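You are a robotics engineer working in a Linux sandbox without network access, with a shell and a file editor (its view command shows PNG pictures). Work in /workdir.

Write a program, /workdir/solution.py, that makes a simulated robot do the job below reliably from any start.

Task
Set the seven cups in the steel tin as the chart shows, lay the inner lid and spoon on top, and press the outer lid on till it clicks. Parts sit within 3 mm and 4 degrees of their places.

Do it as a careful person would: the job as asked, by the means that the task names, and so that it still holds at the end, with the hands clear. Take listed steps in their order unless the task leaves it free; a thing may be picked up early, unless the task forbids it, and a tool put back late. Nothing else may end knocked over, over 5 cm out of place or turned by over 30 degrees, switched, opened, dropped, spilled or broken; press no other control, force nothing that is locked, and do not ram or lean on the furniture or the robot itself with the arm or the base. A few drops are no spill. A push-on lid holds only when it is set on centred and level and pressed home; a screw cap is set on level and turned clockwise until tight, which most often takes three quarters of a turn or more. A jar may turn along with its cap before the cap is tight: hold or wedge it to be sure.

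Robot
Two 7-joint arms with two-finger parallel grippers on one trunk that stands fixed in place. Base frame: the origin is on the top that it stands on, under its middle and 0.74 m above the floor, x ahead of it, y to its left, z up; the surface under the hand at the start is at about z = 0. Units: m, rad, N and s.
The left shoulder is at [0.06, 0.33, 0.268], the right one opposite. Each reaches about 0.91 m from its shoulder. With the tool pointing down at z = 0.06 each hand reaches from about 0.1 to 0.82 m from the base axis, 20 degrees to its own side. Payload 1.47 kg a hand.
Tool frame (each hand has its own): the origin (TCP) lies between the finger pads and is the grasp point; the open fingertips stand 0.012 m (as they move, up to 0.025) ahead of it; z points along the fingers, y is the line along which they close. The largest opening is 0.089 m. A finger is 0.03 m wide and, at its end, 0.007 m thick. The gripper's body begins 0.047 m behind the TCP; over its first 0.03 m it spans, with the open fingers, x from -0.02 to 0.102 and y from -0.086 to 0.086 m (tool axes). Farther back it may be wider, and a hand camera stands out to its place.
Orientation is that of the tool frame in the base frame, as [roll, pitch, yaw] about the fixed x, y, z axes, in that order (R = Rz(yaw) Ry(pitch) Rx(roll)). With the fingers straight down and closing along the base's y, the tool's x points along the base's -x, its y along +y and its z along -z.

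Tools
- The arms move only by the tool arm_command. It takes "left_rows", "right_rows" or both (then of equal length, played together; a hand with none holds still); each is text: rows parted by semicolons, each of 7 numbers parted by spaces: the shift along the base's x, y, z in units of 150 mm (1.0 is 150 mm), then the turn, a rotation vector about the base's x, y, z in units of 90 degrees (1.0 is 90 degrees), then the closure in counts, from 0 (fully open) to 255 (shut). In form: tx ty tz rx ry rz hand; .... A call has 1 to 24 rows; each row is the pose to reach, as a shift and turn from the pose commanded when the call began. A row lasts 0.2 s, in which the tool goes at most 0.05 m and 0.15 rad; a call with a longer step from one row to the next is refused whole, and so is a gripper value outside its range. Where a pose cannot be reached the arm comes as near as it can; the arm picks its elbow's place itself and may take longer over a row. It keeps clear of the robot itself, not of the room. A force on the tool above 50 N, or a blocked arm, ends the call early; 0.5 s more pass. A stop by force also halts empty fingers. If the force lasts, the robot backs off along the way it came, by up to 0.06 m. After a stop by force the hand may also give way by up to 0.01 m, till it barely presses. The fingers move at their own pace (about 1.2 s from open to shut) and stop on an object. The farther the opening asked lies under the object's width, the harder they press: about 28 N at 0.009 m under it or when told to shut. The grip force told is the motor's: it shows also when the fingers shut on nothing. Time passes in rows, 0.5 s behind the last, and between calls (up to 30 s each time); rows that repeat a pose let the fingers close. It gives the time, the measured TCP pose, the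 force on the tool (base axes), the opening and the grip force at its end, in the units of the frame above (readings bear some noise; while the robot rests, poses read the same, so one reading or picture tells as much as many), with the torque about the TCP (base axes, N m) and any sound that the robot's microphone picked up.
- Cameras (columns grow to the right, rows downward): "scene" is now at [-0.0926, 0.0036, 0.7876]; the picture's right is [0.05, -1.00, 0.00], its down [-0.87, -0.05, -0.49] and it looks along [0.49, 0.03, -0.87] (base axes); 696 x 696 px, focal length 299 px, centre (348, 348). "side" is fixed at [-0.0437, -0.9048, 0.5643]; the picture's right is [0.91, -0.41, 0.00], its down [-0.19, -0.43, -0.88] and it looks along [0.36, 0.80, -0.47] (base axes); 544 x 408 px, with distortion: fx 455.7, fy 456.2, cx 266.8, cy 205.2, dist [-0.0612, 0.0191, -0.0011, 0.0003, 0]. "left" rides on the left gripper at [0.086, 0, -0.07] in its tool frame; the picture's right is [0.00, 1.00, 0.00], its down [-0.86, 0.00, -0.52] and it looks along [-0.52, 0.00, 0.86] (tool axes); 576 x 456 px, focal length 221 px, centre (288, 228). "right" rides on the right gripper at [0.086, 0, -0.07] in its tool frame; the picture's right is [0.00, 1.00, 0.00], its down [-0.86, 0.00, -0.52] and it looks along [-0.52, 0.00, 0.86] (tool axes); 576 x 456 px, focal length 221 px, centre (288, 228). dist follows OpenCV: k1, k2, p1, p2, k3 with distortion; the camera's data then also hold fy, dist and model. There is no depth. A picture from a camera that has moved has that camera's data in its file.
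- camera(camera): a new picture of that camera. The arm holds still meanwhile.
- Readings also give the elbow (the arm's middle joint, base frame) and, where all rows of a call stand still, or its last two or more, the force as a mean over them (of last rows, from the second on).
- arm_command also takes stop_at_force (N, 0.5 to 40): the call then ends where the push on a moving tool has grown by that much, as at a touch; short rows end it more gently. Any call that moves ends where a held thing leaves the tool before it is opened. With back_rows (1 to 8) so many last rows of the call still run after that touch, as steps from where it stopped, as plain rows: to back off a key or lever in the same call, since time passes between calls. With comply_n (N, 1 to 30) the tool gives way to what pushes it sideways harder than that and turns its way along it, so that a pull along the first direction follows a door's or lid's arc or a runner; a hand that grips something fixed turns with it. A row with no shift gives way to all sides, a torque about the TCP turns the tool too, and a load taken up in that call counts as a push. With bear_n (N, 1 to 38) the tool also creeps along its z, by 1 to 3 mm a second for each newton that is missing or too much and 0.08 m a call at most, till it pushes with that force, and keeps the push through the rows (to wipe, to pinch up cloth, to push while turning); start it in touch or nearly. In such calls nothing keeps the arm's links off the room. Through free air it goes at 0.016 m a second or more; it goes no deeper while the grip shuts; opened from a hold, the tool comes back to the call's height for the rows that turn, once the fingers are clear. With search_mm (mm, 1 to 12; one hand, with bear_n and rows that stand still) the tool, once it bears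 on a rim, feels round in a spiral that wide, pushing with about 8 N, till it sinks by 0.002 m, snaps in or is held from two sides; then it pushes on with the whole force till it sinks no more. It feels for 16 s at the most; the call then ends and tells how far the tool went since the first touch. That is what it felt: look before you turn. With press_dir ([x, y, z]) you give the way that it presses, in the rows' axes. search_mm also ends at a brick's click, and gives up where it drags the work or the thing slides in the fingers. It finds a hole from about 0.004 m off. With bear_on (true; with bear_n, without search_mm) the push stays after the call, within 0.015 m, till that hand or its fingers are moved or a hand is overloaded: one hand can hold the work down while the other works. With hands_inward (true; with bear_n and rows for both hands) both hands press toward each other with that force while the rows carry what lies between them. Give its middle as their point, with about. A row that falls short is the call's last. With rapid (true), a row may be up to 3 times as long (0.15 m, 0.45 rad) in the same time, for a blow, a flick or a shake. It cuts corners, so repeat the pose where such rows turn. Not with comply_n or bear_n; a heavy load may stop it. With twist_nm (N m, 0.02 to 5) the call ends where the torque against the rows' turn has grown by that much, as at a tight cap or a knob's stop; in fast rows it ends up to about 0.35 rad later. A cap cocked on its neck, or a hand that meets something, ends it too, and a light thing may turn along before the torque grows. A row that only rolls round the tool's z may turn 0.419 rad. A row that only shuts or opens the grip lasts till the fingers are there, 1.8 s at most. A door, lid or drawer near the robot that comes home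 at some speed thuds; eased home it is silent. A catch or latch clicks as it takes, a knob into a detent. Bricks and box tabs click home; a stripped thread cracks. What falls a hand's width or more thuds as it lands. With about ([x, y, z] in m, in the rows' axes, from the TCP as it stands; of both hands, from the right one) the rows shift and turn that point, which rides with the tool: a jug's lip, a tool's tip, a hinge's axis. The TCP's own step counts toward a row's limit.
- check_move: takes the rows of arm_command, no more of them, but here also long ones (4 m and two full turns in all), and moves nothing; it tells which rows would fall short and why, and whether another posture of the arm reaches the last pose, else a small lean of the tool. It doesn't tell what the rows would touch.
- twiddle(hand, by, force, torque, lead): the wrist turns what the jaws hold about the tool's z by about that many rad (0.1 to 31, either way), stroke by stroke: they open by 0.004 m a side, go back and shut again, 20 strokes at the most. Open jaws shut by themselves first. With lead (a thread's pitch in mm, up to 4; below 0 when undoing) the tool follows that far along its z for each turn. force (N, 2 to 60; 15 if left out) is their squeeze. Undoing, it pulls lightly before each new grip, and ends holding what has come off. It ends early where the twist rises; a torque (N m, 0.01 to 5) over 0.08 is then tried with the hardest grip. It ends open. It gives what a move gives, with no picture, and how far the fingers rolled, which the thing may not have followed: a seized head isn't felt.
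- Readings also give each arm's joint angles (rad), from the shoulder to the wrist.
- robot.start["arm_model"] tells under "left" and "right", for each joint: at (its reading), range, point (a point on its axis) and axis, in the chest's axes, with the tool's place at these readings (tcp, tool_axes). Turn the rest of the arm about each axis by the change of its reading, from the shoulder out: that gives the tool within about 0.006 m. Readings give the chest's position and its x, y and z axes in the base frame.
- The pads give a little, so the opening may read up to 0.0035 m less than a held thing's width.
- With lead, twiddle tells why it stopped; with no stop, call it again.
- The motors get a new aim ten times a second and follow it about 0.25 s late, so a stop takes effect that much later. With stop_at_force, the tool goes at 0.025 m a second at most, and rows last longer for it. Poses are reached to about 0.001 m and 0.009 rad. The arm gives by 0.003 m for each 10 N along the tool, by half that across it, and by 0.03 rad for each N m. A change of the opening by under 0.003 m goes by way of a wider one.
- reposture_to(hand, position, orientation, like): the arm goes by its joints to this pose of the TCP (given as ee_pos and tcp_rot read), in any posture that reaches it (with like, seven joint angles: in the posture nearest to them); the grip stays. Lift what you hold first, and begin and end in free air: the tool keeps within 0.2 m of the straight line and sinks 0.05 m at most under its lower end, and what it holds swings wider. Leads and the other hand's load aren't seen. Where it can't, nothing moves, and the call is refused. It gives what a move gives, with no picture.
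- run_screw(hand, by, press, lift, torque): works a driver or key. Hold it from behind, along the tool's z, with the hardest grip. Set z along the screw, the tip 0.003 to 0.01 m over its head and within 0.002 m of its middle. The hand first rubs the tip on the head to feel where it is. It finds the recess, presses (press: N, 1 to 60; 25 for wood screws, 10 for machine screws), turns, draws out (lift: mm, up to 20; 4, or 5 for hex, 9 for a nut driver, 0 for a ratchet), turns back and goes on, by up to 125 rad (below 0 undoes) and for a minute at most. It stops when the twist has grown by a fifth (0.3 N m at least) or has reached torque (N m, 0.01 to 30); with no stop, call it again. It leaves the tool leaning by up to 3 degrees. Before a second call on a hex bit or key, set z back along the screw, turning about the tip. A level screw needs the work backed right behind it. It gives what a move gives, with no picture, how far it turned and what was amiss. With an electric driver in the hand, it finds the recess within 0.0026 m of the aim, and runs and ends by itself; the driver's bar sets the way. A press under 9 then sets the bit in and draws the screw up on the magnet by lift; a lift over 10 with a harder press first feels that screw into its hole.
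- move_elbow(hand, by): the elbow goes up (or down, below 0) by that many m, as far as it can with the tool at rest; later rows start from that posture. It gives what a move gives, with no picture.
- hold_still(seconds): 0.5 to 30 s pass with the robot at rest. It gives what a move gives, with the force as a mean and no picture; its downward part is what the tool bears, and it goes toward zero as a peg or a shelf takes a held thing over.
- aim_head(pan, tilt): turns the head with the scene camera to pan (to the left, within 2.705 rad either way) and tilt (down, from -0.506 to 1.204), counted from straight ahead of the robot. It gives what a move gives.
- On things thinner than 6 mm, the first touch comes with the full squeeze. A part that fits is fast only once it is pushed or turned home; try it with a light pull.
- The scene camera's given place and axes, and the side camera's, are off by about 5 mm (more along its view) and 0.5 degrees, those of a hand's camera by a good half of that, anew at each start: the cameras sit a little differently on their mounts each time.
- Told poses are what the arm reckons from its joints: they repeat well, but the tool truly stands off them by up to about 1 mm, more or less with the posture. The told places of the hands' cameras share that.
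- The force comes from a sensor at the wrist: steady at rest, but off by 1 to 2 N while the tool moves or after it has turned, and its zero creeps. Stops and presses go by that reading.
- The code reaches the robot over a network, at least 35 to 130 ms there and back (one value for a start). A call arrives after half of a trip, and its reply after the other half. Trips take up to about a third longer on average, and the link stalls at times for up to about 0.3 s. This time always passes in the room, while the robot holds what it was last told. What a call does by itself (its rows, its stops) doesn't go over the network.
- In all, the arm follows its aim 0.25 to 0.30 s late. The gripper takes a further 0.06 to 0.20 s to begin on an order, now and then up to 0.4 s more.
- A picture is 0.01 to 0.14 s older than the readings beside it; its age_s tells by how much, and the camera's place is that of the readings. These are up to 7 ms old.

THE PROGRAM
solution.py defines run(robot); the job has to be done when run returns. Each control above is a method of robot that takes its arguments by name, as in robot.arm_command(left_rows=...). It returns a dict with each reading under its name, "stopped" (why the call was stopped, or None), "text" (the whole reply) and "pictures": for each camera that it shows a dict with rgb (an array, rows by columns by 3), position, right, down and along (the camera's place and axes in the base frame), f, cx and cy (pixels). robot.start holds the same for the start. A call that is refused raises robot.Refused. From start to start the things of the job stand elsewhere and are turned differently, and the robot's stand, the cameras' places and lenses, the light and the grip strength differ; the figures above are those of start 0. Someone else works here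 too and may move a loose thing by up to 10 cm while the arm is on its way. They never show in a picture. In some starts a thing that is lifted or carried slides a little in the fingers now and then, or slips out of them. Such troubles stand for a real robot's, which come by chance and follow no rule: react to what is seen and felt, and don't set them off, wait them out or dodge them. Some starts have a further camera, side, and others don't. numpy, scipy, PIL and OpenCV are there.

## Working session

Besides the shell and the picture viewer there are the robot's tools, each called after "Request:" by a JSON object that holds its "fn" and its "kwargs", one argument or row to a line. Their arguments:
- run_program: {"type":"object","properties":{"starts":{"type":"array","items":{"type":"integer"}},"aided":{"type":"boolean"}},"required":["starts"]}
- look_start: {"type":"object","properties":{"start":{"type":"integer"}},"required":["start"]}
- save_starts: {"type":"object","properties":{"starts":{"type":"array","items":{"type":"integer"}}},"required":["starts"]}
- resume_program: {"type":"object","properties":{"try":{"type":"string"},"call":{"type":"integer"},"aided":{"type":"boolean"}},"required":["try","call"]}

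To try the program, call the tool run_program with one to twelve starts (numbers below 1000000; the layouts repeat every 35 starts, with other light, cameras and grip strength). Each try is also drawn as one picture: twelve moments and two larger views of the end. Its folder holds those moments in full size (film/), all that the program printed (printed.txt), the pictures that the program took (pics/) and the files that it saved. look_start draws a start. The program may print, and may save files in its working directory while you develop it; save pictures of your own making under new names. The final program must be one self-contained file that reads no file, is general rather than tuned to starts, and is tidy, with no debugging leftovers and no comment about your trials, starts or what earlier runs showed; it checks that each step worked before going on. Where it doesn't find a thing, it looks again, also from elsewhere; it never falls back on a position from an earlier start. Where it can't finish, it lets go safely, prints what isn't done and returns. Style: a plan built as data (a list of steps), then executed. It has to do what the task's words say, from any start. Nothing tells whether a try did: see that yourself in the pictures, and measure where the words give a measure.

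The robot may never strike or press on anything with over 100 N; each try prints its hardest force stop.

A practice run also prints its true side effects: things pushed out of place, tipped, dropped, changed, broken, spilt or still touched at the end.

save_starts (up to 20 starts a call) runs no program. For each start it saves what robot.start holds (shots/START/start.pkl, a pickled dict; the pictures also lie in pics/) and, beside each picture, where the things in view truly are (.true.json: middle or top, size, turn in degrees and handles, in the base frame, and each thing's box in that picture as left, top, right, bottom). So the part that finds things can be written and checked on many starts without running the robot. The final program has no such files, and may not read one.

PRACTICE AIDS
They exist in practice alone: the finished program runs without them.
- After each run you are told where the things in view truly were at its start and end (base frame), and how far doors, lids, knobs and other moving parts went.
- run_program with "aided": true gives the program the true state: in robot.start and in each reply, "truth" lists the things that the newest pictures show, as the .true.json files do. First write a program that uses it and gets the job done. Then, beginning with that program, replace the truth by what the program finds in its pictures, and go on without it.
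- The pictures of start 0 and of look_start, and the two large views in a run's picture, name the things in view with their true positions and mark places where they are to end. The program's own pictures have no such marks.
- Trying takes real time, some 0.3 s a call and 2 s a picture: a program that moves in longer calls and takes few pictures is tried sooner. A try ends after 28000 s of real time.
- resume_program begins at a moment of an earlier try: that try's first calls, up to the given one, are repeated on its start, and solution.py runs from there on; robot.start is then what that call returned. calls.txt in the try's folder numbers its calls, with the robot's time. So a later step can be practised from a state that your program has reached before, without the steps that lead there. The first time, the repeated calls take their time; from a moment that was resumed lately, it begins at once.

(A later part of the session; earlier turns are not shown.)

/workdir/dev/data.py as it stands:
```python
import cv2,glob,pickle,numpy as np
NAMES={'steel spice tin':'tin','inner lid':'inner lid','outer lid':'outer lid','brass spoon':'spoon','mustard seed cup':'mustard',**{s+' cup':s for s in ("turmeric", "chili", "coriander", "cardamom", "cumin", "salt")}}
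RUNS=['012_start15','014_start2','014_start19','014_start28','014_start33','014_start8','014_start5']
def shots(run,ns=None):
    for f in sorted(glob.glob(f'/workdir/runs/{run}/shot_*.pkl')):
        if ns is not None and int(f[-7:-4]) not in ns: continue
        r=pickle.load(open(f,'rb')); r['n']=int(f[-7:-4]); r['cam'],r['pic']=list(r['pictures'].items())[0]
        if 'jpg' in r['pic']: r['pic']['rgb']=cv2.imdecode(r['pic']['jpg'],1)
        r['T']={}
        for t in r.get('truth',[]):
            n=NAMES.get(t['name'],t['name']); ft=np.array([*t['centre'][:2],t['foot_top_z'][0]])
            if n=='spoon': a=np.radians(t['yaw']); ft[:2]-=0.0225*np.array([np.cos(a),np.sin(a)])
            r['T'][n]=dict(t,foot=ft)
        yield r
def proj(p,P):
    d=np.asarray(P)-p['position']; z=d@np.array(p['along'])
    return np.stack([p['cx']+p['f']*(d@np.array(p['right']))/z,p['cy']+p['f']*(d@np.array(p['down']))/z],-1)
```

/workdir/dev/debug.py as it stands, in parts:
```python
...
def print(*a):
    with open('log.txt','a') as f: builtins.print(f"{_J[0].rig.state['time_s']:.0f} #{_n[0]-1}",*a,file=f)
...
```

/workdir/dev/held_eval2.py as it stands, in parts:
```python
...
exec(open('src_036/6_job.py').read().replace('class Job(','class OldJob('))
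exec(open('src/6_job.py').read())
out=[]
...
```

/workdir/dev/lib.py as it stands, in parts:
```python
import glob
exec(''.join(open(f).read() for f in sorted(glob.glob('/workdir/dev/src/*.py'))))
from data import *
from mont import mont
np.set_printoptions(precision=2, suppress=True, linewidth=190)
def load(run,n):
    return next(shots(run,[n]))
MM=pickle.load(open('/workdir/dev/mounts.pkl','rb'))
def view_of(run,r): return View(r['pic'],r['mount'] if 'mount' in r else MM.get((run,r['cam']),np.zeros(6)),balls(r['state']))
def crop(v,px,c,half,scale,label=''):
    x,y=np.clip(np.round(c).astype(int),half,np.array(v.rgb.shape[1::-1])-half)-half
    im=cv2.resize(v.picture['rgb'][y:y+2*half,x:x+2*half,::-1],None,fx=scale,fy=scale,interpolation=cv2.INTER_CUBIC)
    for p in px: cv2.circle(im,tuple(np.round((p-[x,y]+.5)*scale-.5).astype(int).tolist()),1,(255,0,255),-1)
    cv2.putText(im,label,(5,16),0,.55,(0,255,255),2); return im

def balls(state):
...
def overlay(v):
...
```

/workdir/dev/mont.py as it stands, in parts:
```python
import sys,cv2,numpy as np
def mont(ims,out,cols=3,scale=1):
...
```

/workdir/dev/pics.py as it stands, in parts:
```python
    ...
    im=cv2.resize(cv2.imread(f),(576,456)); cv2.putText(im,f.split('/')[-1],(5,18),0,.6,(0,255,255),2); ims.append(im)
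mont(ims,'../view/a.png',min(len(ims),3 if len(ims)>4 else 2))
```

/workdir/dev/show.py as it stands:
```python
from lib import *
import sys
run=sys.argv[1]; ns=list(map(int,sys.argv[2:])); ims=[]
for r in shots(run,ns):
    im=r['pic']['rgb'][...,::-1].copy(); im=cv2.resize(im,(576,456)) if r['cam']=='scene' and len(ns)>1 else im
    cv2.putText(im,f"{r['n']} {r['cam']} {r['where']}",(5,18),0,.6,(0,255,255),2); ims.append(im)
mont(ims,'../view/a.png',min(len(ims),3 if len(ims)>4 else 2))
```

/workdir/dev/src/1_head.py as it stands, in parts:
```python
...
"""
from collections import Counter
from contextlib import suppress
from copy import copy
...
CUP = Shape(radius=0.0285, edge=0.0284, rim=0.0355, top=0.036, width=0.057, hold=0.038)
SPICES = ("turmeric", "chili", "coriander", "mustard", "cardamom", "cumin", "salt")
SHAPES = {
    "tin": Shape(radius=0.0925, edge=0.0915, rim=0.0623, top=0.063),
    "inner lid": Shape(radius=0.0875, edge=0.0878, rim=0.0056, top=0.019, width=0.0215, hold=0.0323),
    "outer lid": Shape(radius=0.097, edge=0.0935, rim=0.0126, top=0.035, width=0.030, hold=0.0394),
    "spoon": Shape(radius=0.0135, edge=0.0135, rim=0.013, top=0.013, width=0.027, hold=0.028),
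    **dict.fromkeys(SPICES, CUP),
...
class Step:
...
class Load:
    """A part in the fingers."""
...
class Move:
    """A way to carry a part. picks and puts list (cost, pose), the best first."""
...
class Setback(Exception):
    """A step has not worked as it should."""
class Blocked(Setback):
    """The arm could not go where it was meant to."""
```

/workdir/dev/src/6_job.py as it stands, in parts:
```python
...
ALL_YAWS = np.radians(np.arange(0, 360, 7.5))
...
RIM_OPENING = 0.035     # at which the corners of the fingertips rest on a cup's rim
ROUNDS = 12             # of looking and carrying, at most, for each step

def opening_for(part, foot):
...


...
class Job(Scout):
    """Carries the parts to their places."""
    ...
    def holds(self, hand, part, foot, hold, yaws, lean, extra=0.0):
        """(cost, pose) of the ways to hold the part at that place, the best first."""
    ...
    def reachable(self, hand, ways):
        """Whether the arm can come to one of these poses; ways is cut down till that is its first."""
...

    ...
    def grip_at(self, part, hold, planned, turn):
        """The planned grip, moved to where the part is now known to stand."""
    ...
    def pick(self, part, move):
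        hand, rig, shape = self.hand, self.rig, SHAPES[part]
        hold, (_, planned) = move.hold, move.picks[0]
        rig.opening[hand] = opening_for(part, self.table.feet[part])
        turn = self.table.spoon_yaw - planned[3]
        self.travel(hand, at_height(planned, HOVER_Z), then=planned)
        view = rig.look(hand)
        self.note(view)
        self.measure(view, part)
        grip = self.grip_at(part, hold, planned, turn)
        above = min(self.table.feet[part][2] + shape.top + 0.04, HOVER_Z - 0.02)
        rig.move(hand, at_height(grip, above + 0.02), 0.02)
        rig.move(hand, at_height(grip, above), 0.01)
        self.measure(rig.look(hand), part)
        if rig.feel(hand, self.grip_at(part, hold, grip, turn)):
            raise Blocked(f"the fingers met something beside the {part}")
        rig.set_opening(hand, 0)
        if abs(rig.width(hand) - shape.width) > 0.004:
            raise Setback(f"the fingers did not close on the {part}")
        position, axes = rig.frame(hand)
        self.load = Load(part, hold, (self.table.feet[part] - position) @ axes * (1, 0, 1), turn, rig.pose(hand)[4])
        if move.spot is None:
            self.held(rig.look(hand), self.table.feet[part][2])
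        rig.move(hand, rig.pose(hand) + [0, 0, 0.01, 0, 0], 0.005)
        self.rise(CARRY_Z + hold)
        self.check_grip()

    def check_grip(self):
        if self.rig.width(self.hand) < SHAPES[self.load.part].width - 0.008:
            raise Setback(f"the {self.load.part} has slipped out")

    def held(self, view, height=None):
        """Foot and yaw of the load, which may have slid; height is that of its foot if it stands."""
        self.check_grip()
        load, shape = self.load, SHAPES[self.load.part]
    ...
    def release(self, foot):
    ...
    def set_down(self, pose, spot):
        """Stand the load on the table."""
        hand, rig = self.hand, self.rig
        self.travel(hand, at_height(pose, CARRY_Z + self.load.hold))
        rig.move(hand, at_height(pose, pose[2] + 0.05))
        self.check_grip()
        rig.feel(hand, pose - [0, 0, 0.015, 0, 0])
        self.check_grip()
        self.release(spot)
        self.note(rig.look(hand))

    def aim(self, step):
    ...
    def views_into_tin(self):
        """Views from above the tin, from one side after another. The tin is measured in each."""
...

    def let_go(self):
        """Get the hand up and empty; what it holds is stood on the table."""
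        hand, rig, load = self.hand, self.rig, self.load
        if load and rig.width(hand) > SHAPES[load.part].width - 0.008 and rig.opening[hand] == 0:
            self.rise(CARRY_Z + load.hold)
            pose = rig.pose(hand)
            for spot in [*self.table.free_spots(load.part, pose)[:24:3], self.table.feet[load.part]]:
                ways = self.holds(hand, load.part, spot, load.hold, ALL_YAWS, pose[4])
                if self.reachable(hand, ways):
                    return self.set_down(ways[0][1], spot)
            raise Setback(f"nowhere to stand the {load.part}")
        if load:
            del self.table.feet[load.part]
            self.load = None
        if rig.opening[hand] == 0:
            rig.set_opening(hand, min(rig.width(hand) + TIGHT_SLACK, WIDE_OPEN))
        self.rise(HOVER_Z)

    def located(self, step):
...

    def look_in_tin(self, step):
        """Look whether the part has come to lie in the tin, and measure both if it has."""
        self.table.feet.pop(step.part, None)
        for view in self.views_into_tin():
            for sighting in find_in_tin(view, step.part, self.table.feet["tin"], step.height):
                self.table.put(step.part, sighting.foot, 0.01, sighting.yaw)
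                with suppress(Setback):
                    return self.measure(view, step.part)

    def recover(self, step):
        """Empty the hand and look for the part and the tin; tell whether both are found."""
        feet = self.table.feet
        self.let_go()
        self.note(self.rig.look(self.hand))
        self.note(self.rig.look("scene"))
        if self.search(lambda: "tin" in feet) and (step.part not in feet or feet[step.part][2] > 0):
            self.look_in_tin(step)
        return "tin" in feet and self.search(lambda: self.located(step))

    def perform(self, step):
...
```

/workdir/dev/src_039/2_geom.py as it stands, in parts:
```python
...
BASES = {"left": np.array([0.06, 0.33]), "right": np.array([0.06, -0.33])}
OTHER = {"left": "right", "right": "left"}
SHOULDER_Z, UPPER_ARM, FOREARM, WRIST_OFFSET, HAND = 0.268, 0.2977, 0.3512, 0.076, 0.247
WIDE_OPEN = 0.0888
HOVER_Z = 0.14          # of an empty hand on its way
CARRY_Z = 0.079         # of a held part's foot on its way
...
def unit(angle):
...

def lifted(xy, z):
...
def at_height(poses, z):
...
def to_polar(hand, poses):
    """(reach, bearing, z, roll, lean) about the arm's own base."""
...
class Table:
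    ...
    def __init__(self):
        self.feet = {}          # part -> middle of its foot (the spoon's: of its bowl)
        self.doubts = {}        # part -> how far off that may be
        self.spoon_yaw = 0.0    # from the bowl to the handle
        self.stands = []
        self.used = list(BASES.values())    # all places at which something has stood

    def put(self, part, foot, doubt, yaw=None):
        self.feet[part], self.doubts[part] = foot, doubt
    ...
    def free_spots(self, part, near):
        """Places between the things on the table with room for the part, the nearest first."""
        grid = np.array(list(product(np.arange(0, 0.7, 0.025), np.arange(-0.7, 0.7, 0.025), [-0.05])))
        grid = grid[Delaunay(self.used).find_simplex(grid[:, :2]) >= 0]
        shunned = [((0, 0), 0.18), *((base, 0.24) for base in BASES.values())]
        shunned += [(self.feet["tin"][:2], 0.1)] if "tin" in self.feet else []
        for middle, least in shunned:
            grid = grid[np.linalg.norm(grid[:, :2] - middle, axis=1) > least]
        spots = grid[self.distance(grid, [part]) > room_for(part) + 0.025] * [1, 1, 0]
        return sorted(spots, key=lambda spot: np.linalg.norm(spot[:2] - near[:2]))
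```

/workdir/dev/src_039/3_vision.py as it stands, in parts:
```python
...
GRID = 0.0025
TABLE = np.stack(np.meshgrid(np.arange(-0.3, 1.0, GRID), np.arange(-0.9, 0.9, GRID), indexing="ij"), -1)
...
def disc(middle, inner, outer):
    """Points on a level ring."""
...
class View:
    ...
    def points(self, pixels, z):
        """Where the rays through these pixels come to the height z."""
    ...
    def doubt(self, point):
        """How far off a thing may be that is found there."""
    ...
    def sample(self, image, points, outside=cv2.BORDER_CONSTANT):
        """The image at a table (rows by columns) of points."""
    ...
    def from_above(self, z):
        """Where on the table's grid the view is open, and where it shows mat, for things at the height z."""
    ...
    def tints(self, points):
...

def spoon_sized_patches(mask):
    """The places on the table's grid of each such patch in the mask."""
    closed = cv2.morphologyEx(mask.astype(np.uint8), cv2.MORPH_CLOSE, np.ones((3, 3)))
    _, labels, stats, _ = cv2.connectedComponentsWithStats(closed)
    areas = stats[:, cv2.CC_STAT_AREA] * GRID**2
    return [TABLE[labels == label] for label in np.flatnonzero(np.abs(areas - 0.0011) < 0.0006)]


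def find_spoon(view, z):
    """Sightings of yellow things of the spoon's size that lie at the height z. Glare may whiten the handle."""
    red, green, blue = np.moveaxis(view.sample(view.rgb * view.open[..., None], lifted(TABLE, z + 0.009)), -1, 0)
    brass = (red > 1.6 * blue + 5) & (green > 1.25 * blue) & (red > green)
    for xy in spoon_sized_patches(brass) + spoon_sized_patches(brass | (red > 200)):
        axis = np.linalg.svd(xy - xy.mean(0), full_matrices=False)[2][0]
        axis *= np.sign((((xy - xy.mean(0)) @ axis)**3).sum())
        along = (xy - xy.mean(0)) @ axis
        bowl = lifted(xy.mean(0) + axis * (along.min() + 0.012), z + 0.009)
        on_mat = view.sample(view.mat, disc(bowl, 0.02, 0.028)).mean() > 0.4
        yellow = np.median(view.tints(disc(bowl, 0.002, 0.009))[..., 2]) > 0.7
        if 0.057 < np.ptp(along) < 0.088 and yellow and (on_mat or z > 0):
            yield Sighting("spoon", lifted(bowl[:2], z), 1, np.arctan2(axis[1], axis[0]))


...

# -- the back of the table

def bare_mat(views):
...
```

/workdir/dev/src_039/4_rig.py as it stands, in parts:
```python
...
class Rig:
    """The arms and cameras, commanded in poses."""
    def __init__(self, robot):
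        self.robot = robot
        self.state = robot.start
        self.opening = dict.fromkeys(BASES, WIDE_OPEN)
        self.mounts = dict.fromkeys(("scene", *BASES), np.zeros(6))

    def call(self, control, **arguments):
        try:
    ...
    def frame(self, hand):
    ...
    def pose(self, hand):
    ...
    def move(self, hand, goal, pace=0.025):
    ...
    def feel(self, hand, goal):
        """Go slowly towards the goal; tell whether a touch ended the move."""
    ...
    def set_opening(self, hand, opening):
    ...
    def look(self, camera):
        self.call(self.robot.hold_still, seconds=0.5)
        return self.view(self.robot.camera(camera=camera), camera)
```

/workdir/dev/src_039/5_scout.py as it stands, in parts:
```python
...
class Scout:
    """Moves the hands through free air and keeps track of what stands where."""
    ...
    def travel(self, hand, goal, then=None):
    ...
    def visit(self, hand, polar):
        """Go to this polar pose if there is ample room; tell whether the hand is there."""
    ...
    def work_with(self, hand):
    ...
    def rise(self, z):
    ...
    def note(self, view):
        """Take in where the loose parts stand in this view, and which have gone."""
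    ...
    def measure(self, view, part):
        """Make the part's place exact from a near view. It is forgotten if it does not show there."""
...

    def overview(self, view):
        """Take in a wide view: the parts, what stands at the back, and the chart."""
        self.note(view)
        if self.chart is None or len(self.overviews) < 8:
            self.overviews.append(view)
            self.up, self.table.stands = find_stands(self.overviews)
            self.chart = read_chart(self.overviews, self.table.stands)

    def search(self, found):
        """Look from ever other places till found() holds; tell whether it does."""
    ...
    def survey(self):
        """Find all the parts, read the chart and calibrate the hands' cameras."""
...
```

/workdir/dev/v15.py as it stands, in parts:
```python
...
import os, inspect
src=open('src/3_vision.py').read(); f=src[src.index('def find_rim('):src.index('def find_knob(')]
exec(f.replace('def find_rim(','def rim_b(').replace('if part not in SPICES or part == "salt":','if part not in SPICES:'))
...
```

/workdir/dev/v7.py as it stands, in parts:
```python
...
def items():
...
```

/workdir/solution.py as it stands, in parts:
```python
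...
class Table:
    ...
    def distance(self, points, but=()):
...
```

```bash
cd /workdir/runs; for f in 02[678]*/log.txt 03[0369]*/log.txt; do grep -A3 MOVED $f | grep -B3 "does not show\|another grip\|has gone" | grep MOVED | sed "s|^|${f%/log.txt} |"; done | cut -c1-120; grep -h "does not show\|another grip" 02[678]*/log.txt 03[0369]*/log.txt | sed 's/^[0-9]* #[0-9]* //; s/^lay //; s/^close //' | sort | uniq -c | sort -rn
```

```text
026_start147 243 #35 MOVED mustard [ 303. -485.    0.] [ 390. -452.    0.] 0
026_start153 124 #17 MOVED turmeric [ 454. -348.    0.] [ 432. -253.    0.] 0
027_start161 333 #50 MOVED salt [ 181. -367.    0.] [ 223. -324.    0.] 0
027_start162 251 #35 MOVED mustard [ 185. -307.    0.] [ 243. -386.    0.] 0
027_start165 437 #65 MOVED cardamom [ 339. -257.    0.] [ 289. -235.    0.] 0
027_start166 227 #35 MOVED mustard [ 232. -426.    0.] [ 217. -373.    0.] 0
028_start173 216 #33 MOVED chili [ 386. -481.    0.] [ 351. -536.    0.] 0
028_start183 277 #38 MOVED mustard [ 427. -489.    0.] [ 422. -540.    0.] 0
030_start177 129 #19 MOVED turmeric [ 351. -446.    0.] [ 431. -491.    0.] 0
030_start184 294 #45 MOVED salt [ 398. -166.    0.] [ 392. -112.    0.] 0
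030_start190 328 #52 MOVED salt [ 296. -312.    0.] [ 260. -350.    0.] 0
030_start192 116 #17 MOVED turmeric [ 322. -291.    0.] [ 279. -209.    0.] 0
033_start186 228 #33 MOVED cumin [ 376. -166.    0.] [ 311. -168.    0.] 0
033_start187 443 #65 MOVED inner lid [340. 545.   0.] [277. 566.   0.] 0
033_start194 438 #59 MOVED cardamom [ -29. -226.    0.] [-108. -189.    0.] 0
033_start201 457 #65 MOVED coriander [ 451. -253.    0.] [ 400. -235.    0.] 0
036_start202 112 #17 MOVED turmeric [ 423. -145.    0.] [465. -97.   0.] 0
036_start204 308 #42 MOVED mustard [440. -76.   0.] [443. -14.   0.] 0
036_start206 564 #77 MOVED inner lid [ 276. -450.    0.] [ 301. -505.    0.] 0
036_start211 262 #32 MOVED cumin [ 335. -425.    0.] [ 320. -496.    0.] 0
036_start212 362 #53 MOVED cardamom [ 426. -335.    0.] [ 455. -276.    0.] 0
039_start217 126 #17 MOVED turmeric [ 352. -314.    0.] [ 389. -389.    0.] 0
039_start219 282 #42 MOVED cumin [ 348. -337.    0.] [ 355. -281.    0.] 0
039_start220 241 #34 MOVED cumin [ 424. -227.    0.] [ 442. -166.    0.] 0
039_start221 122 #17 MOVED turmeric [ 430. -263.    0.] [ 458. -214.    0.] 0
039_start224 236 #34 MOVED cumin [ 455. -267.    0.] [ 442. -325.    0.] 0
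     18 turmeric: the turmeric does not show where it should
     11 spoon: the spoon does not show where it should
      5 spoon: the spoon needs another grip where it stands
      5 mustard: the mustard does not show where it should
      5 cumin: the cumin does not show where it should
      3 salt: the salt does not show where it should
      3 inner lid: the inner lid does not show where it should
      3 cardamom: the cardamom does not show where it should
      2 salt: the salt needs another grip where it stands
      2 outer lid: the outer lid needs another grip where it stands
      2 inner lid: the inner lid needs another grip where it stands
      1 cumin: the cumin needs another grip where it stands
      1 coriander: the coriander needs another grip where it stands
      1 coriander: the coriander does not show where it should
      1 chili: the chili does not show where it should
```

```bash
cd /workdir/dev; rm -rf src_040; cp -r src src_040; python3 - <<'E'
def sub(p,old,new):
    s=open(p).read(); assert s.count(old)==1,(p,old,s.count(old)); open(p,'w').write(s.replace(old,new))
sub('src/1_head.py','from collections import Counter\n','from collections import Counter, deque\n')
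sub('src/2_geom.py','''        self.used = list(BASES.values())    # all places at which something has stood
''','''        self.used = list(BASES.values())    # all places at which something has stood
        self.shunned = [((0, 0), 0.18), *((base, 0.24) for base in BASES.values())]     # circles to stand nothing in
''')
sub('src/2_geom.py','''        shunned = [((0, 0), 0.18), *((base, 0.24) for base in BASES.values())]
        shunned += [(self.feet["tin"][:2], 0.1)] if "tin" in self.feet else []
        for middle, least in shunned:
''','''        for middle, least in [*self.shunned, (self.feet["tin"][:2], 0.1)]:
''')
sub('src/2_geom.py','''        """Places between the things on the table with room for the part, the nearest first."""
''','''        """Places between the things on the table with room for the part, the nearest first."""
        if "tin" not in self.feet:      # it could be anywhere
            return []
''')
sub('src/3_vision.py','''def spoon_sized_patches(mask):
    """The places on the table's grid of each such patch in the mask."""
    closed = cv2.morphologyEx(mask.astype(np.uint8), cv2.MORPH_CLOSE, np.ones((3, 3)))
    _, labels, stats, _ = cv2.connectedComponentsWithStats(closed)
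    areas = stats[:, cv2.CC_STAT_AREA] * GRID**2
    return [TABLE[labels == label] for label in np.flatnonzero(np.abs(areas - 0.0011) < 0.0006)]
''','''def patches(mask, least, most):
    """The places on the table's grid of each patch in the mask whose area is in this range."""
    closed = cv2.morphologyEx(mask.astype(np.uint8), cv2.MORPH_CLOSE, np.ones((3, 3)))
    _, labels, stats, _ = cv2.connectedComponentsWithStats(closed)
    areas = stats[:, cv2.CC_STAT_AREA] * GRID**2
    return [TABLE[labels == label] for label in np.flatnonzero((least < areas) & (areas < most))]
''')
sub('src/3_vision.py','''    for xy in spoon_sized_patches(brass) + spoon_sized_patches(brass | (red > 200)):
''','''    for xy in patches(brass, 0.0005, 0.0017) + patches(brass | (red > 200), 0.0005, 0.0017):
''')
sub('src/3_vision.py','''# -- the back of the table
''','''def find_strays(view, feet):
    """(foot, length, width, direction of the width) of things of about a cup's size that are no known part."""
    seen, mat = view.from_above(CUP.top)
    stray, pixels = seen - mat > 0.5, view.pixels(lifted(TABLE, CUP.top))
    for part, foot in feet.items():
        off_middle = view.points(pixels, foot[2] + SHAPES[part].rim)[..., :2] - foot[:2]
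        stray &= np.linalg.norm(off_middle, axis=-1) > SHAPES[part].radius + view.doubt(foot)
    for xy in patches(cv2.morphologyEx(stray.astype(np.uint8), cv2.MORPH_OPEN, np.ones((4, 4))), 0.0007, 0.0045):
        middle, (a, b), angle = cv2.minAreaRect(np.float32(xy * 1000))
        foot = lifted(np.array(middle) / 1000, 0)
        if view.sample(view.mat, disc(foot, 0.05, 0.07)).mean() > 0.25:
            yield foot, max(a, b) / 1000, min(a, b) / 1000, np.radians(angle + 90 * (a > b))


def shows_mouth(view, middle, axes):
    """Whether a cup that lies along the tool's x turns its spice to the camera. Its foot would mirror the mat."""
    face = middle + disc(np.array([0, 0, CUP.top / 2]), 0.003, 0.018)[..., ::-1] @ axes.T
    return np.linalg.norm(np.median(view.tints(face), axis=(0, 1))[1:]) > 0.25


# -- the back of the table
''')
sub('src/4_rig.py','''        self.mounts = dict.fromkeys(("scene", *BASES), np.zeros(6))
''','''        self.mounts = dict.fromkeys(("scene", *BASES), np.zeros(6))
        self.recent = deque(maxlen=6)   # views
''')
sub('src/4_rig.py','''        return self.view(self.robot.camera(camera=camera), camera)
''','''        self.recent.append(self.view(self.robot.camera(camera=camera), camera))
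        return self.recent[-1]
''')
sub('src/5_scout.py','''    def overview(self, view):
''','''    def look_about(self):
        for camera in (self.hand, "scene"):
            self.note(self.rig.look(camera))

    def look_down_on(self, foot):
        """A view with the camera straight above this place, or None."""
        for hand, roll in product((self.hand, OTHER[self.hand]), (0, 1.3, -1.3, 2.4)):
            self.work_with(hand)
            self.rig.opening[hand] = WIDE_OPEN
            yaw = to_polar(hand, np.r_[foot, 0, 0])[1] + roll
            if self.visit(hand, to_polar(hand, np.r_[foot[:2] - CAMERA_OUT * unit(yaw), HOVER_Z, yaw, 0])):
                return self.rig.look(hand)

    def find_toppled(self, part):
        """(foot, direction of its axis) of a missing cup if it lies on its side on the mat, or None."""
        feet = self.table.feet
        places = [stray[0] for view in self.rig.recent for stray in find_strays(view, feet)]
        while places and part not in feet:
            place = places[0]
            places = [other for other in places if np.linalg.norm(other - place) > 0.04]
            view = self.look_down_on(place)
            if view:
                self.note(view)
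                for foot, length, width, axis in find_strays(view, feet):
                    if np.linalg.norm(foot - place) < 0.05 and abs(length - 0.053) < 0.01 and 0.028 < width < 0.046:
                        return foot, axis

    def overview(self, view):
''')
sub('src/2_geom.py','''WIDE_OPEN = 0.0888
''','''CAMERA_OUT = 0.086      # from the hand's axis to its camera
WIDE_OPEN = 0.0888
''')
p='src/6_job.py'
sub(p,'''        rig.move(hand, at_height(pose, pose[2] + 0.05))
        self.check_grip()
        rig.feel(hand, pose - [0, 0, 0.015, 0, 0])
        self.check_grip()
        self.release(spot)
        self.note(rig.look(hand))
''','''        self.check_grip()
        rig.feel(hand, pose - [0, 0, 0.015, 0, 0])
        self.check_grip()
        if rig.pose(hand)[2] > pose[2] + 0.03:
            self.table.shunned.append((spot[:2], 0.15))
            raise Setback(f"something is in the way under the {self.load.part}")
        self.release(spot)
        self.note(rig.look(hand))
''')
s=open(p).read()
old=s[s.index('    def let_go(self):'):s.index('        if load:\n            del')]
sub(p,old,'''    def set_aside(self, lean):
        """Stand the load on a free spot nearby, or else where it came from."""
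        hand, part = self.hand, self.load.part
        for spot in [*self.table.free_spots(part, self.rig.pose(hand))[:24:3], self.table.feet[part]]:
            ways = self.holds(hand, part, spot, self.load.hold, ALL_YAWS, lean)
            if self.reachable(hand, ways):
                return self.set_down(ways[0][1], spot)
        raise Setback(f"nowhere to stand the {part}")

    def stand_up(self, part, foot, axis):
        """Lift a cup that lies on its side, and let it go tipped so far that it falls on its foot."""
        grips = ((hand, self.holds(hand, part, foot, CUP.hold, [axis, axis + np.pi], 0))
                 for hand in (self.hand, OTHER[self.hand]))
        grip = next((ways[0][1] for hand, ways in grips if ways and self.reachable(hand, ways)), None)
        if grip is None:
            raise Setback(f"no hand can take the {part} where it lies")
        hand, rig = self.hand, self.rig
        rig.opening[hand] = opening_for(part, foot)
        self.travel(hand, at_height(grip, HOVER_Z), then=grip)
        rig.move(hand, at_height(grip, 0.1))
        self.take(part, grip)
        self.table.put(part, foot, 0.02)
        self.load = Load(part, CUP.hold)
        self.lift()
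        position, axes = rig.frame(hand)
        middle = position + (CUP.hold - CUP.radius) * axes[:, 2]
        self.set_aside(-TIPPING if shows_mouth(rig.look(hand), middle, axes) else TIPPING)

    def let_go(self):
        """Get the hand up and empty; what it holds is stood on the table."""
        hand, rig, load = self.hand, self.rig, self.load
        if load and rig.width(hand) > SHAPES[load.part].width - 0.008 and rig.opening[hand] == 0:
            self.rise(CARRY_Z + load.hold)
            self.look_about()
            return self.set_aside(rig.pose(hand)[4])
''')
sub(p,'''        self.note(self.rig.look(self.hand))
        self.note(self.rig.look("scene"))
        if self.search(lambda: "tin" in feet) and (step.part not in feet or feet[step.part][2] > 0):
            self.look_in_tin(step)
        return "tin" in feet and self.search(lambda: self.located(step))
''','''        self.look_about()
        if not self.search(lambda: "tin" in feet):
            return False
        if step.part not in feet or feet[step.part][2] > 0:
            self.look_in_tin(step)
        if step.part not in feet and step.part in SPICES and (toppled := self.find_toppled(step.part)):
            self.stand_up(step.part, *toppled)
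        return self.search(lambda: self.located(step))
''')
sub(p,'''        if rig.feel(hand, self.grip_at(part, hold, grip, turn)):
            raise Blocked(f"the fingers met something beside the {part}")
        rig.set_opening(hand, 0)
        if abs(rig.width(hand) - shape.width) > 0.004:
            raise Setback(f"the fingers did not close on the {part}")
        position, axes''','''        self.take(part, self.grip_at(part, hold, grip, turn))
        position, axes''')
sub(p,'''        rig.move(hand, rig.pose(hand) + [0, 0, 0.01, 0, 0], 0.005)
        self.rise(CARRY_Z + hold)
        self.check_grip()

''','''        self.lift()

    def take(self, part, grip):
        if self.rig.feel(self.hand, grip):
            raise Blocked(f"the fingers met something beside the {part}")
        self.rig.set_opening(self.hand, 0)
        if abs(self.rig.width(self.hand) - SHAPES[part].width) > 0.004:
            raise Setback(f"the fingers did not close on the {part}")

    def lift(self):
        self.rig.move(self.hand, self.rig.pose(self.hand) + [0, 0, 0.01, 0, 0], 0.005)
        self.rise(CARRY_Z + self.load.hold)
        self.check_grip()

''')
sub(p,'''ROUNDS = 12 ''','''TIPPING = 0.75          # a cup that is tipped this far from lying falls on its foot
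ROUNDS = 12 ''')
E
cat > stray_eval.py <<'E'
from lib import *
import sys
run=sys.argv[1]
for r in shots(run,list(map(int,sys.argv[2:]))):
    v=view_of(run,r); feet={k:f for k,f in r['feet'].items() if not(k in r['T'] and r['T'][k]['tilt']>20)}
    print(r['n'],r['cam'],r['where'],[(k,t['centre'],t['tilt']) for k,t in r['T'].items() if t['tilt']>20 and k in SPICES],[np.r_[f[:2]*1000,a*1000,b*1000,np.degrees(c)].round() for f,a,b,c in find_strays(v,feet)])
E
grep -n -A8 "coriander: stopped" ../runs/028_start174/log.txt | cut -c1-150
```

```text
104:478 #73 coriander: stopped in row 4 (left hand): the held thing left the tool; the commanded pose is now the measured one
105-482 #75 MOVED coriander [ 309. -239.  -11.] [ 309. -239.  -11.] 89
106-485 #76 MOVED coriander [ 309. -239.  -11.] [ 309. -239.  -11.] 89
107-485 #76   measure tin share 0.98 err [0.2 0.6 0. ]
108-485 #76   measure coriander share 0.4 err None
109-490 #77 MOVED coriander [ 309. -239.  -11.] [ 309. -239.  -11.] 89
110-490 #77   measure tin share 1.0 err [0.3 1.  0. ]
111-490 #77   measure coriander share 0.8 err None
112-515 #78 MOVED coriander [ 309. -239.  -11.] [ 309. -239.  -11.] 89
```

```bash
cd /workdir/dev; ./py stray_eval.py 028_start174 74 75 76 77 78 79 80 81 82 83; ./py show.py 028_start174 74 76 77 78 79 80
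```

```text
74 left recover [('coriander', [0.309, -0.239, 0.028], 89)] [array([ -15., -202.,   90.,   14.,  178.]), array([ 131., -290.,  101.,   40.,   46.]), array([ 312., -236.,   51.,   40.,  108.])]
75 scene recover [('coriander', [0.309, -0.239, 0.028], 89)] [array([  42., -266.,  113.,   49.,   97.])]
76 left look_in_tin [('coriander', [0.309, -0.239, 0.028], 89)] [array([ -36., -114.,  138.,   42.,  180.]), array([ 313., -241.,   49.,   33.,  108.])]
77 left look_in_tin [('coriander', [0.309, -0.239, 0.028], 89)] [array([ 149., -305.,   79.,   28.,  166.]), array([ 317., -254.,   53.,   32.,  112.])]
78 right look_in_tin [('coriander', [0.309, -0.239, 0.028], 89)] [array([-32., -79.,  62.,  35., 180.]), array([ 121., -270.,  110.,   65.,   47.]), array([ 319., -257.,   55.,   31.,  113.])]
79 right look_in_tin [('coriander', [0.309, -0.239, 0.028], 89)] [array([ 114., -269.,  106.,   47.,   35.])]
80 right search [('coriander', [0.309, -0.239, 0.028], 89)] [array([ 121., -361.,  116.,   66.,  147.]), array([ 315., -242.,   88.,   56.,   20.])]
81 scene search [('coriander', [0.309, -0.239, 0.028], 89)] [array([   2., -411.,  100.,   45.,  169.]), array([  42., -265.,  113.,   49.,   97.])]
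82 right search [('coriander', [0.309, -0.239, 0.028], 89)] [array([ 124., -308.,  118.,   70.,   18.]), array([ 313., -238.,   55.,   36.,  108.])]
83 scene search [('coriander', [0.309, -0.239, 0.028], 89)] []
```

View /workdir/view/a.png

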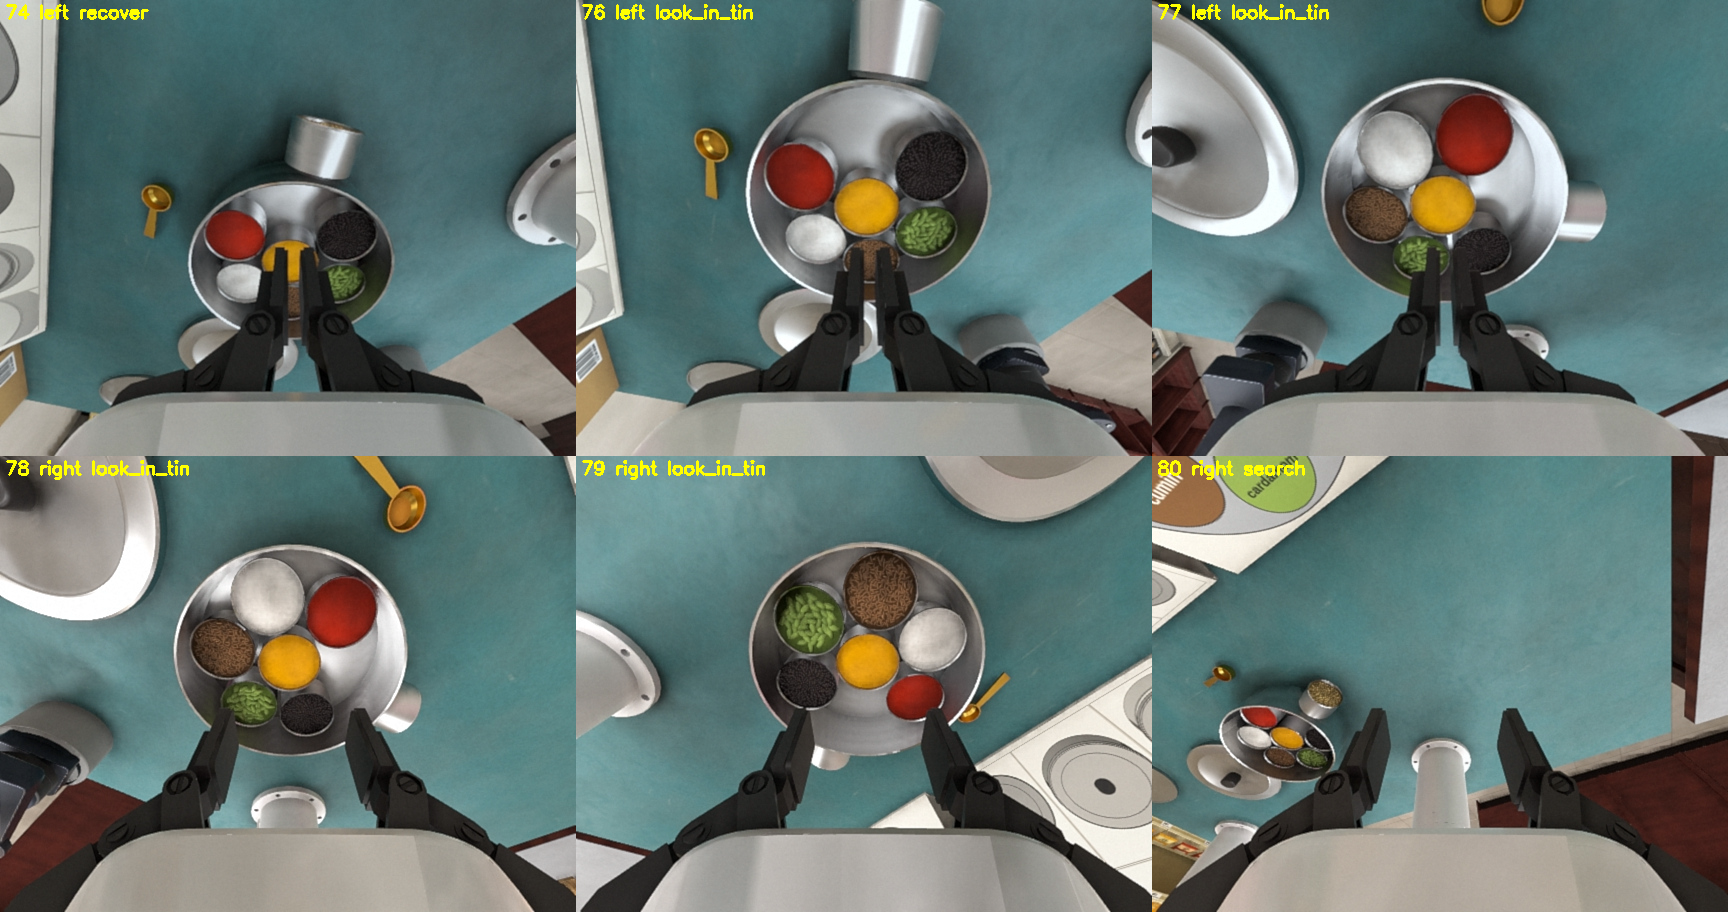

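```bash
cd /workdir/dev; python3 - <<'E'
def sub(p,old,new):
    s=open(p).read(); assert s.count(old)==1,(p,old,s.count(old)); open(p,'w').write(s.replace(old,new))
sub('src/1_head.py','from collections import Counter, deque\n','from collections import Counter\n')
sub('src/4_rig.py','''        self.recent = deque(maxlen=6)   # views
''','')
sub('src/4_rig.py','''        self.recent.append(self.view(self.robot.camera(camera=camera), camera))
        return self.recent[-1]
''','''        return self.view(self.robot.camera(camera=camera), camera)
''')
sub('src/3_vision.py','''        if view.sample(view.mat, disc(foot, 0.05, 0.07)).mean() > 0.25:
''','''        if max(a, b) < 75 and view.sample(view.mat, disc(foot, 0.05, 0.07)).mean() > 0.25:
''')
sub('src/5_scout.py','def find_toppled(self, part):','def find_toppled(self, part, views):')
sub('src/5_scout.py','for view in self.rig.recent for stray','for view in views for stray')
p='src/6_job.py'
sub(p,'''    def look_in_tin(self, step):
        """Look whether the part has come to lie in the tin, and measure both if it has."""
        self.table.feet.pop(step.part, None)
        for view in self.views_into_tin():
''','''    def look_round_tin(self, step):
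        """Look whether the part has come to lie in the tin, or has toppled off its rim."""
        self.table.feet.pop(step.part, None)
        views = []
        for view in self.views_into_tin():
            views.append(view)
''')
sub(p,'''                    return self.measure(view, step.part)
''','''                    return self.measure(view, step.part)
        if step.part in SPICES and (toppled := self.find_toppled(step.part, views)):
            self.stand_up(step.part, *toppled)
''')
sub(p,'''        if not self.search(lambda: "tin" in feet):
            return False
        if step.part not in feet or feet[step.part][2] > 0:
            self.look_in_tin(step)
        if step.part not in feet and step.part in SPICES and (toppled := self.find_toppled(step.part)):
            self.stand_up(step.part, *toppled)
        return self.search(lambda: self.located(step))
''','''        if self.search(lambda: "tin" in feet) and (step.part not in feet or feet[step.part][2] > 0):
            self.look_round_tin(step)
        return "tin" in feet and self.search(lambda: self.located(step))
''')
E
cat > x6.py <<'E'

# ---- harness: drop cups on the rim
_fst=Scout.find_toppled
def _ft(self,part,views):
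    r=_fst(self,part,views); t=_truth.get(part)
    print('toppled',part,r and (r[0][:2]*1000,round(np.degrees(r[1]))),'true',t and (t['centre'],t['tilt'])); return r
Scout.find_toppled=_ft
_truth={}
_v2=Rig.view
def _v3(self,reply,camera):
    v=_v2(self,reply,camera); _truth.update(v.T); return v
Rig.view=_v3
_sm=shows_mouth
def shows_mouth(view,middle,axes):
    face = middle + disc(np.array([0, 0, CUP.top / 2]), 0.003, 0.018)[..., ::-1] @ axes.T
    r=_sm(view,middle,axes); print('mouth',r,np.median(view.tints(face),axis=(0,1))*100); return r
def run(robot):
    try: _drops(robot)
    except Exception: print(traceback.format_exc()[-1500:]); builtins.print('EXC')
def _drops(robot):
    job=Job(robot); job.survey(); rig=job.rig
    rng=np.random.default_rng(int(abs(job.table.feet['tin'][0])*1e6))
    for part in rng.permutation(SPICES)[:4].tolist():
        step=Step('lay',part,(0,0),.004,CUP.hold)
        try:
            tin=job.table.feet['tin']; done=False
            for a in rng.uniform(0,2*np.pi,30):
                spot=tin+lifted((.0925+rng.uniform(.004,.022))*unit(a),0)
                if job.table.distance(tin+lifted(.14*unit(a),.01),['tin',part])<.04: continue
                for hand in (job.hand,OTHER[job.hand]):
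                    picks=job.holds(hand,part,job.table.feet[part],CUP.hold,ALL_YAWS,0)
                    puts=job.holds(hand,part,spot+(0,0,.079),CUP.hold,rng.permutation(ALL_YAWS)[:8],0)
                    if picks and puts and job.reachable(hand,picks) and job.reachable(hand,puts):
                        job.pick(part,Move(hand,CUP.hold,picks,puts,spot)); job.travel(hand,puts[0][1])
                        rig.set_opening(hand,.08); job.load=None; del job.table.feet[part]; done=True; break
                if done: break
            if not done: print('skip',part); continue
        except Setback as s: print('harness',s)
        for k in range(3):
            try:
                job.let_go(); job.look_about(); t=_truth[part]
                print('DROP',part,'tilt',t['tilt'],'from tin',round(np.linalg.norm(t['centre'][:2]-tin[:2])*1000))
                if part not in job.table.feet: job.look_round_tin(step)
                break
            except Setback as s: print('setback',s)
        t=_truth[part]; print('AFTER',part,'tilt',t['tilt'],'known',part in job.table.feet and round(np.linalg.norm(job.table.feet[part][:2]-t['centre'][:2])*1000))
        if t['tilt']>10 or part not in job.table.feet: break
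E
cat src/*.py debug.py x6.py > ../solution.py
```

```text
(no output)
```

Request:
{"fn": "run_program", "kwargs": {
  "starts": [225,226,227],
  "aided": true
}}

```text
start 225: the program ran to its end; ended at 263 s after 147 calls; force stops 0; side effects: none; picture: runs/041_start225/film.png
truly, at the start (base frame, m): steel spice tin middle [0.228, 0.045, 0.032], turned -24.0 degrees; turmeric cup middle [0.381, -0.274, 0.018], turned 180.0 degrees; chili cup middle [0.326, -0.17, 0.018], turned 143.0 degrees; coriander cup middle [0.062, -0.23, 0.018], turned 89.0 degrees; mustard seed cup middle [0.4, -0.374, 0.018], turned 172.0 degrees; cardamom cup middle [0.407, -0.068, 0.018], turned -177.0 degrees; cumin cup middle [0.152, -0.157, 0.018], turned -151.0 degrees; salt cup middle [0.296, -0.312, 0.018], turned -104.0 degrees; inner lid middle [0.257, 0.533, 0.01], turned -142.0 degrees; brass spoon middle [0.39, 0.191, 0.007], turned -93.0 degrees; outer lid middle [0.248, 0.289, 0.018], turned -90.0 degrees; leaflet middle [0.542, 0.207, 0.133], turned -91.0 degrees; spice chart middle [0.559, -0.225, 0.133], turned -90.0 degrees; steelware carton middle [0.58, 0.545, 0.08], turned -88.0 degrees
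truly, at the end (base frame, m): steel spice tin middle [0.227, 0.045, 0.032], turned -24.0 degrees; turmeric cup middle [0.316, 0.112, 0.028], turned 131.0 degrees; chili cup middle [0.326, -0.17, 0.018], turned 143.0 degrees; coriander cup middle [0.062, -0.23, 0.018], turned 89.0 degrees; mustard seed cup middle [0.4, -0.374, 0.018], turned 172.0 degrees; cardamom cup middle [0.407, -0.068, 0.018], turned -177.0 degrees; cumin cup middle [0.152, -0.157, 0.018], turned -151.0 degrees; salt cup middle [0.296, -0.312, 0.018], turned -104.0 degrees; inner lid middle [0.257, 0.533, 0.01], turned -142.0 degrees; brass spoon middle [0.39, 0.191, 0.007], turned -93.0 degrees; outer lid middle [0.248, 0.289, 0.018], turned -90.0 degrees; orange panel middle [0.23, -0.879, 0.064], turned -90.0 degrees

start 226: the program ran to its end; ended at 176 s after 106 calls; force stops 0; side effects: none; picture: runs/041_start226/film.png
truly, at the start (base frame, m): steel spice tin middle [0.269, 0.067, 0.032], turned -89.0 degrees; turmeric cup middle [0.138, -0.233, 0.018], turned 175.0 degrees; chili cup middle [0.288, -0.409, 0.018], turned 169.0 degrees; coriander cup middle [0.268, -0.102, 0.018], turned -174.0 degrees; mustard seed cup middle [0.168, -0.097, 0.018], turned -158.0 degrees; cardamom cup middle [0.358, -0.159, 0.018], turned 87.0 degrees; cumin cup middle [0.433, -0.056, 0.018], turned -75.0 degrees; salt cup middle [0.403, -0.393, 0.018], turned 148.0 degrees; inner lid middle [0.386, 0.552, 0.01], turned 93.0 degrees; brass spoon middle [0.438, 0.117, 0.007], turned -131.0 degrees; outer lid middle [0.267, 0.323, 0.018], turned -73.0 degrees; spice chart middle [0.6, -0.231, 0.133], turned -92.0 degrees; leaflet middle [0.598, 0.163, 0.133],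 turned -89.0 degrees
truly, at the end (base frame, m): steel spice tin middle [0.269, 0.067, 0.032], turned -89.0 degrees; turmeric cup middle [0.138, -0.233, 0.018], turned 175.0 degrees; chili cup middle [0.288, -0.409, 0.018], turned 169.0 degrees; coriander cup middle [0.268, -0.102, 0.018], turned -174.0 degrees; mustard seed cup middle [0.168, -0.097, 0.018], turned -158.0 degrees; cardamom cup middle [0.356, 0.165, 0.028], turned 130.0 degrees; cumin cup middle [0.433, -0.056, 0.018], turned -75.0 degrees; salt cup middle [0.403, -0.393, 0.018], turned 148.0 degrees; inner lid middle [0.386, 0.552, 0.01], turned 93.0 degrees; brass spoon middle [0.438, 0.117, 0.007], turned -131.0 degrees; outer lid middle [0.267, 0.323, 0.018], turned -73.0 degrees; leaflet middle [0.598, 0.163, 0.133], turned -89.0 degrees

start 227: the program ran to its end; ended at 168 s after 89 calls; force stops 0; side effects: none; picture: runs/041_start227/film.png
truly, at the start (base frame, m): steel spice tin middle [0.267, 0.144, 0.032], turned -94.0 degrees; turmeric cup middle [0.322, -0.291, 0.018], turned -84.0 degrees; chili cup middle [0.443, -0.252, 0.018], turned 126.0 degrees; coriander cup middle [0.331, -0.072, 0.018], turned 152.0 degrees; mustard seed cup middle [0.148, -0.016, 0.018], turned 1.0 degrees; cardamom cup middle [0.438, 0.052, 0.018], turned -70.0 degrees; cumin cup middle [0.445, -0.081, 0.018], turned -163.0 degrees; salt cup middle [0.126, -0.157, 0.018], turned -2.0 degrees; inner lid middle [0.389, 0.614, 0.01], turned 74.0 degrees; brass spoon middle [0.443, 0.305, 0.007], turned -114.0 degrees; outer lid middle [0.281, 0.374, 0.018], turned -102.0 degrees; spice chart middle [0.609, -0.125, 0.133], turned -90.0 degrees; leaflet middle [0.611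, 0.243, 0.133], turned -90.0 degrees; steelware carton middle [0.63, 0.645, 0.08], turned -88.0 degrees
truly, at the end (base frame, m): steel spice tin middle [0.266, 0.144, 0.032], turned -94.0 degrees; turmeric cup middle [0.322, -0.291, 0.018], turned -84.0 degrees; chili cup middle [0.443, -0.252, 0.018], turned 126.0 degrees; coriander cup middle [0.331, -0.072, 0.018], turned 152.0 degrees; mustard seed cup middle [0.148, -0.016, 0.018], turned 1.0 degrees; cardamom cup middle [0.438, 0.052, 0.018], turned -70.0 degrees; cumin cup middle [0.445, -0.081, 0.018], turned -163.0 degrees; salt cup middle [0.385, 0.174, 0.028], turned -70.0 degrees; inner lid middle [0.389, 0.614, 0.01], turned 74.0 degrees; brass spoon middle [0.443, 0.305, 0.007], turned -114.0 degrees; outer lid middle [0.281, 0.374, 0.018], turned -102.0 degrees; leaflet middle [0.611, 0.243, 0.133], turned -90.0 degrees; spice chart middle [0.609, -0.125, 0.133], turned -90.0 degrees; orange panel middle [0.28, -0.779, 0.064], turned -90.0 degrees
```

```bash
cd /workdir/runs; for s in 225 226 227; do echo == $s; sed -n '/survey/,$p' 041_start$s/log.txt | tail -n +2 | grep -v "MOVED\|  no " | cut -c1-170; done
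```

```text
== 225
180 #26   measure turmeric share 0.86 err [-0.   0.2  0. ]
185 #27   measure turmeric share 0.98 err [-0.6  0.4  0. ]
202 #29 DROP turmeric tilt 89 from tin 110
206 #30   measure tin share 1.08 err [ 0.6 -0.2  0. ]
206 #30   measure turmeric share 0.09 err None
211 #31   measure tin share 1.08 err [ 0.4 -0.2  0. ]
211 #31   measure turmeric share 0.09 err None
238 #32   measure tin share 1.06 err [ 1.8 -0.4  0. ]
238 #32   measure turmeric share 0.07 err None
243 #33   measure tin share 1.06 err [ 1.3 -0.7  0. ]
243 #33   measure turmeric share 0.11 err None
263 #34 toppled turmeric None true ([0.316, 0.112, 0.028], 89)
263 #34 AFTER turmeric tilt 89 known False
== 226
114 #16   measure cardamom share 0.98 err [ 0.  -0.4  0. ]
118 #17   measure cardamom share 1.0 err [-0.2 -0.7  0. ]
135 #19 DROP cardamom tilt 89 from tin 132
138 #20   measure tin share 1.1 err [-0.8 -0.7  0. ]
138 #20   measure cardamom share 0.1 err None
143 #21   measure tin share 1.11 err [-0.7 -0.6  0. ]
143 #21   measure cardamom share 0.2 err None
165 #22   measure tin share 1.1 err [-0.6  0.5  0. ]
165 #22   measure cardamom share 0.08 err None
169 #23   measure tin share 1.11 err [-0.7 -0.1  0. ]
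169 #23   measure cardamom share 0.08 err None
176 #24 toppled cardamom None true ([0.356, 0.165, 0.028], 89)
176 #24 AFTER cardamom tilt 89 known False
== 227
147 #16   measure salt share 0.86 err [-0.1  0.5  0. ]
151 #17   measure salt share 0.62 err [-0.1  0.1  0. ]
168 #19 DROP salt tilt 89 from tin 121
168 #19 AFTER salt tilt 89 known 8
```

```bash
cd /workdir/dev; ./py stray_eval.py 041_start225 28 30 31 32 33 34; ./py stray_eval.py 041_start226 18 20 21 22 23 24;  ./py stray_eval.py 041_start227 18 19; cat > show2.py <<'E'
from lib import *
import sys
ims=[]
for a in sys.argv[1:]:
    run,n=a.split(':'); r=load(run,int(n)); v=view_of(run,r)
    im=r['pic']['rgb'][...,::-1].copy(); m=v.mat>.5
    im[m]=im[m]*.75+(0,50,0); im[v.open<.5]=im[v.open<.5]*.6+(0,0,90)
    im=cv2.resize(im,(576,456)); cv2.putText(im,f"{a} {r['cam']} {r['where']}",(5,18),0,.6,(0,255,255),2); ims.append(im)
mont(ims,'../view/a.png',min(len(ims),3 if len(ims)>4 else 2))
E
./py show2.py 041_start225:34 041_start226:24 041_start227:18 041_start227:19
```

```text
28 left look [('turmeric', [0.316, 0.112, 0.028], 89)] [array([321., 112.,  64.,  42.,  28.])]
30 left look [('turmeric', [0.316, 0.112, 0.028], 89)] [array([335., 126.,  58.,  31.,  28.])]
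31 left look [('turmeric', [0.316, 0.112, 0.028], 89)] [array([320., 117.,  53.,  32.,  27.])]
32 right look [('turmeric', [0.316, 0.112, 0.028], 89)] [array([-78.,  65.,  60.,  30., 180.]), array([325., 118.,  52.,  38.,  37.])]
33 right look [('turmeric', [0.316, 0.112, 0.028], 89)] [array([339., 128.,  62.,  30.,  45.])]
34 right look [('turmeric', [0.316, 0.112, 0.028], 89)] [array([320., 111.,  48.,  44.,  45.])]
18 right look [('cardamom', [0.356, 0.165, 0.028], 89)] [array([350., 159.,  67.,  52., 124.])]
20 right look [('cardamom', [0.356, 0.165, 0.028], 89)] [array([357., 157.,  49.,  28.,  63.])]
21 right look [('cardamom', [0.356, 0.165, 0.028], 89)] [array([368., 174.,  59.,  53.,  56.])]
22 left look [('cardamom', [0.356, 0.165, 0.028], 89)] [array([366., 174.,  58.,  57.,  45.])]
23 left look [('cardamom', [0.356, 0.165, 0.028], 89)] [array([356., 165.,  52.,  26.,  37.])]
24 left look [('cardamom', [0.356, 0.165, 0.028], 89)] [array([358., 168.,  49.,  42.,  45.])]
18 left look [('salt', [0.385, 0.174, 0.028], 89)] [array([378., 176.,  55.,  50., 111.]), array([444., 271.,  55.,  22., 164.])]
19 scene look [('salt', [0.385, 0.174, 0.028], 89)] [array([ 31., 278.,  62.,  18.,  67.]), array([144., 326.,  58.,  52.,  90.]), array([407., 192.,  48.,  32.,  18.])]
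```

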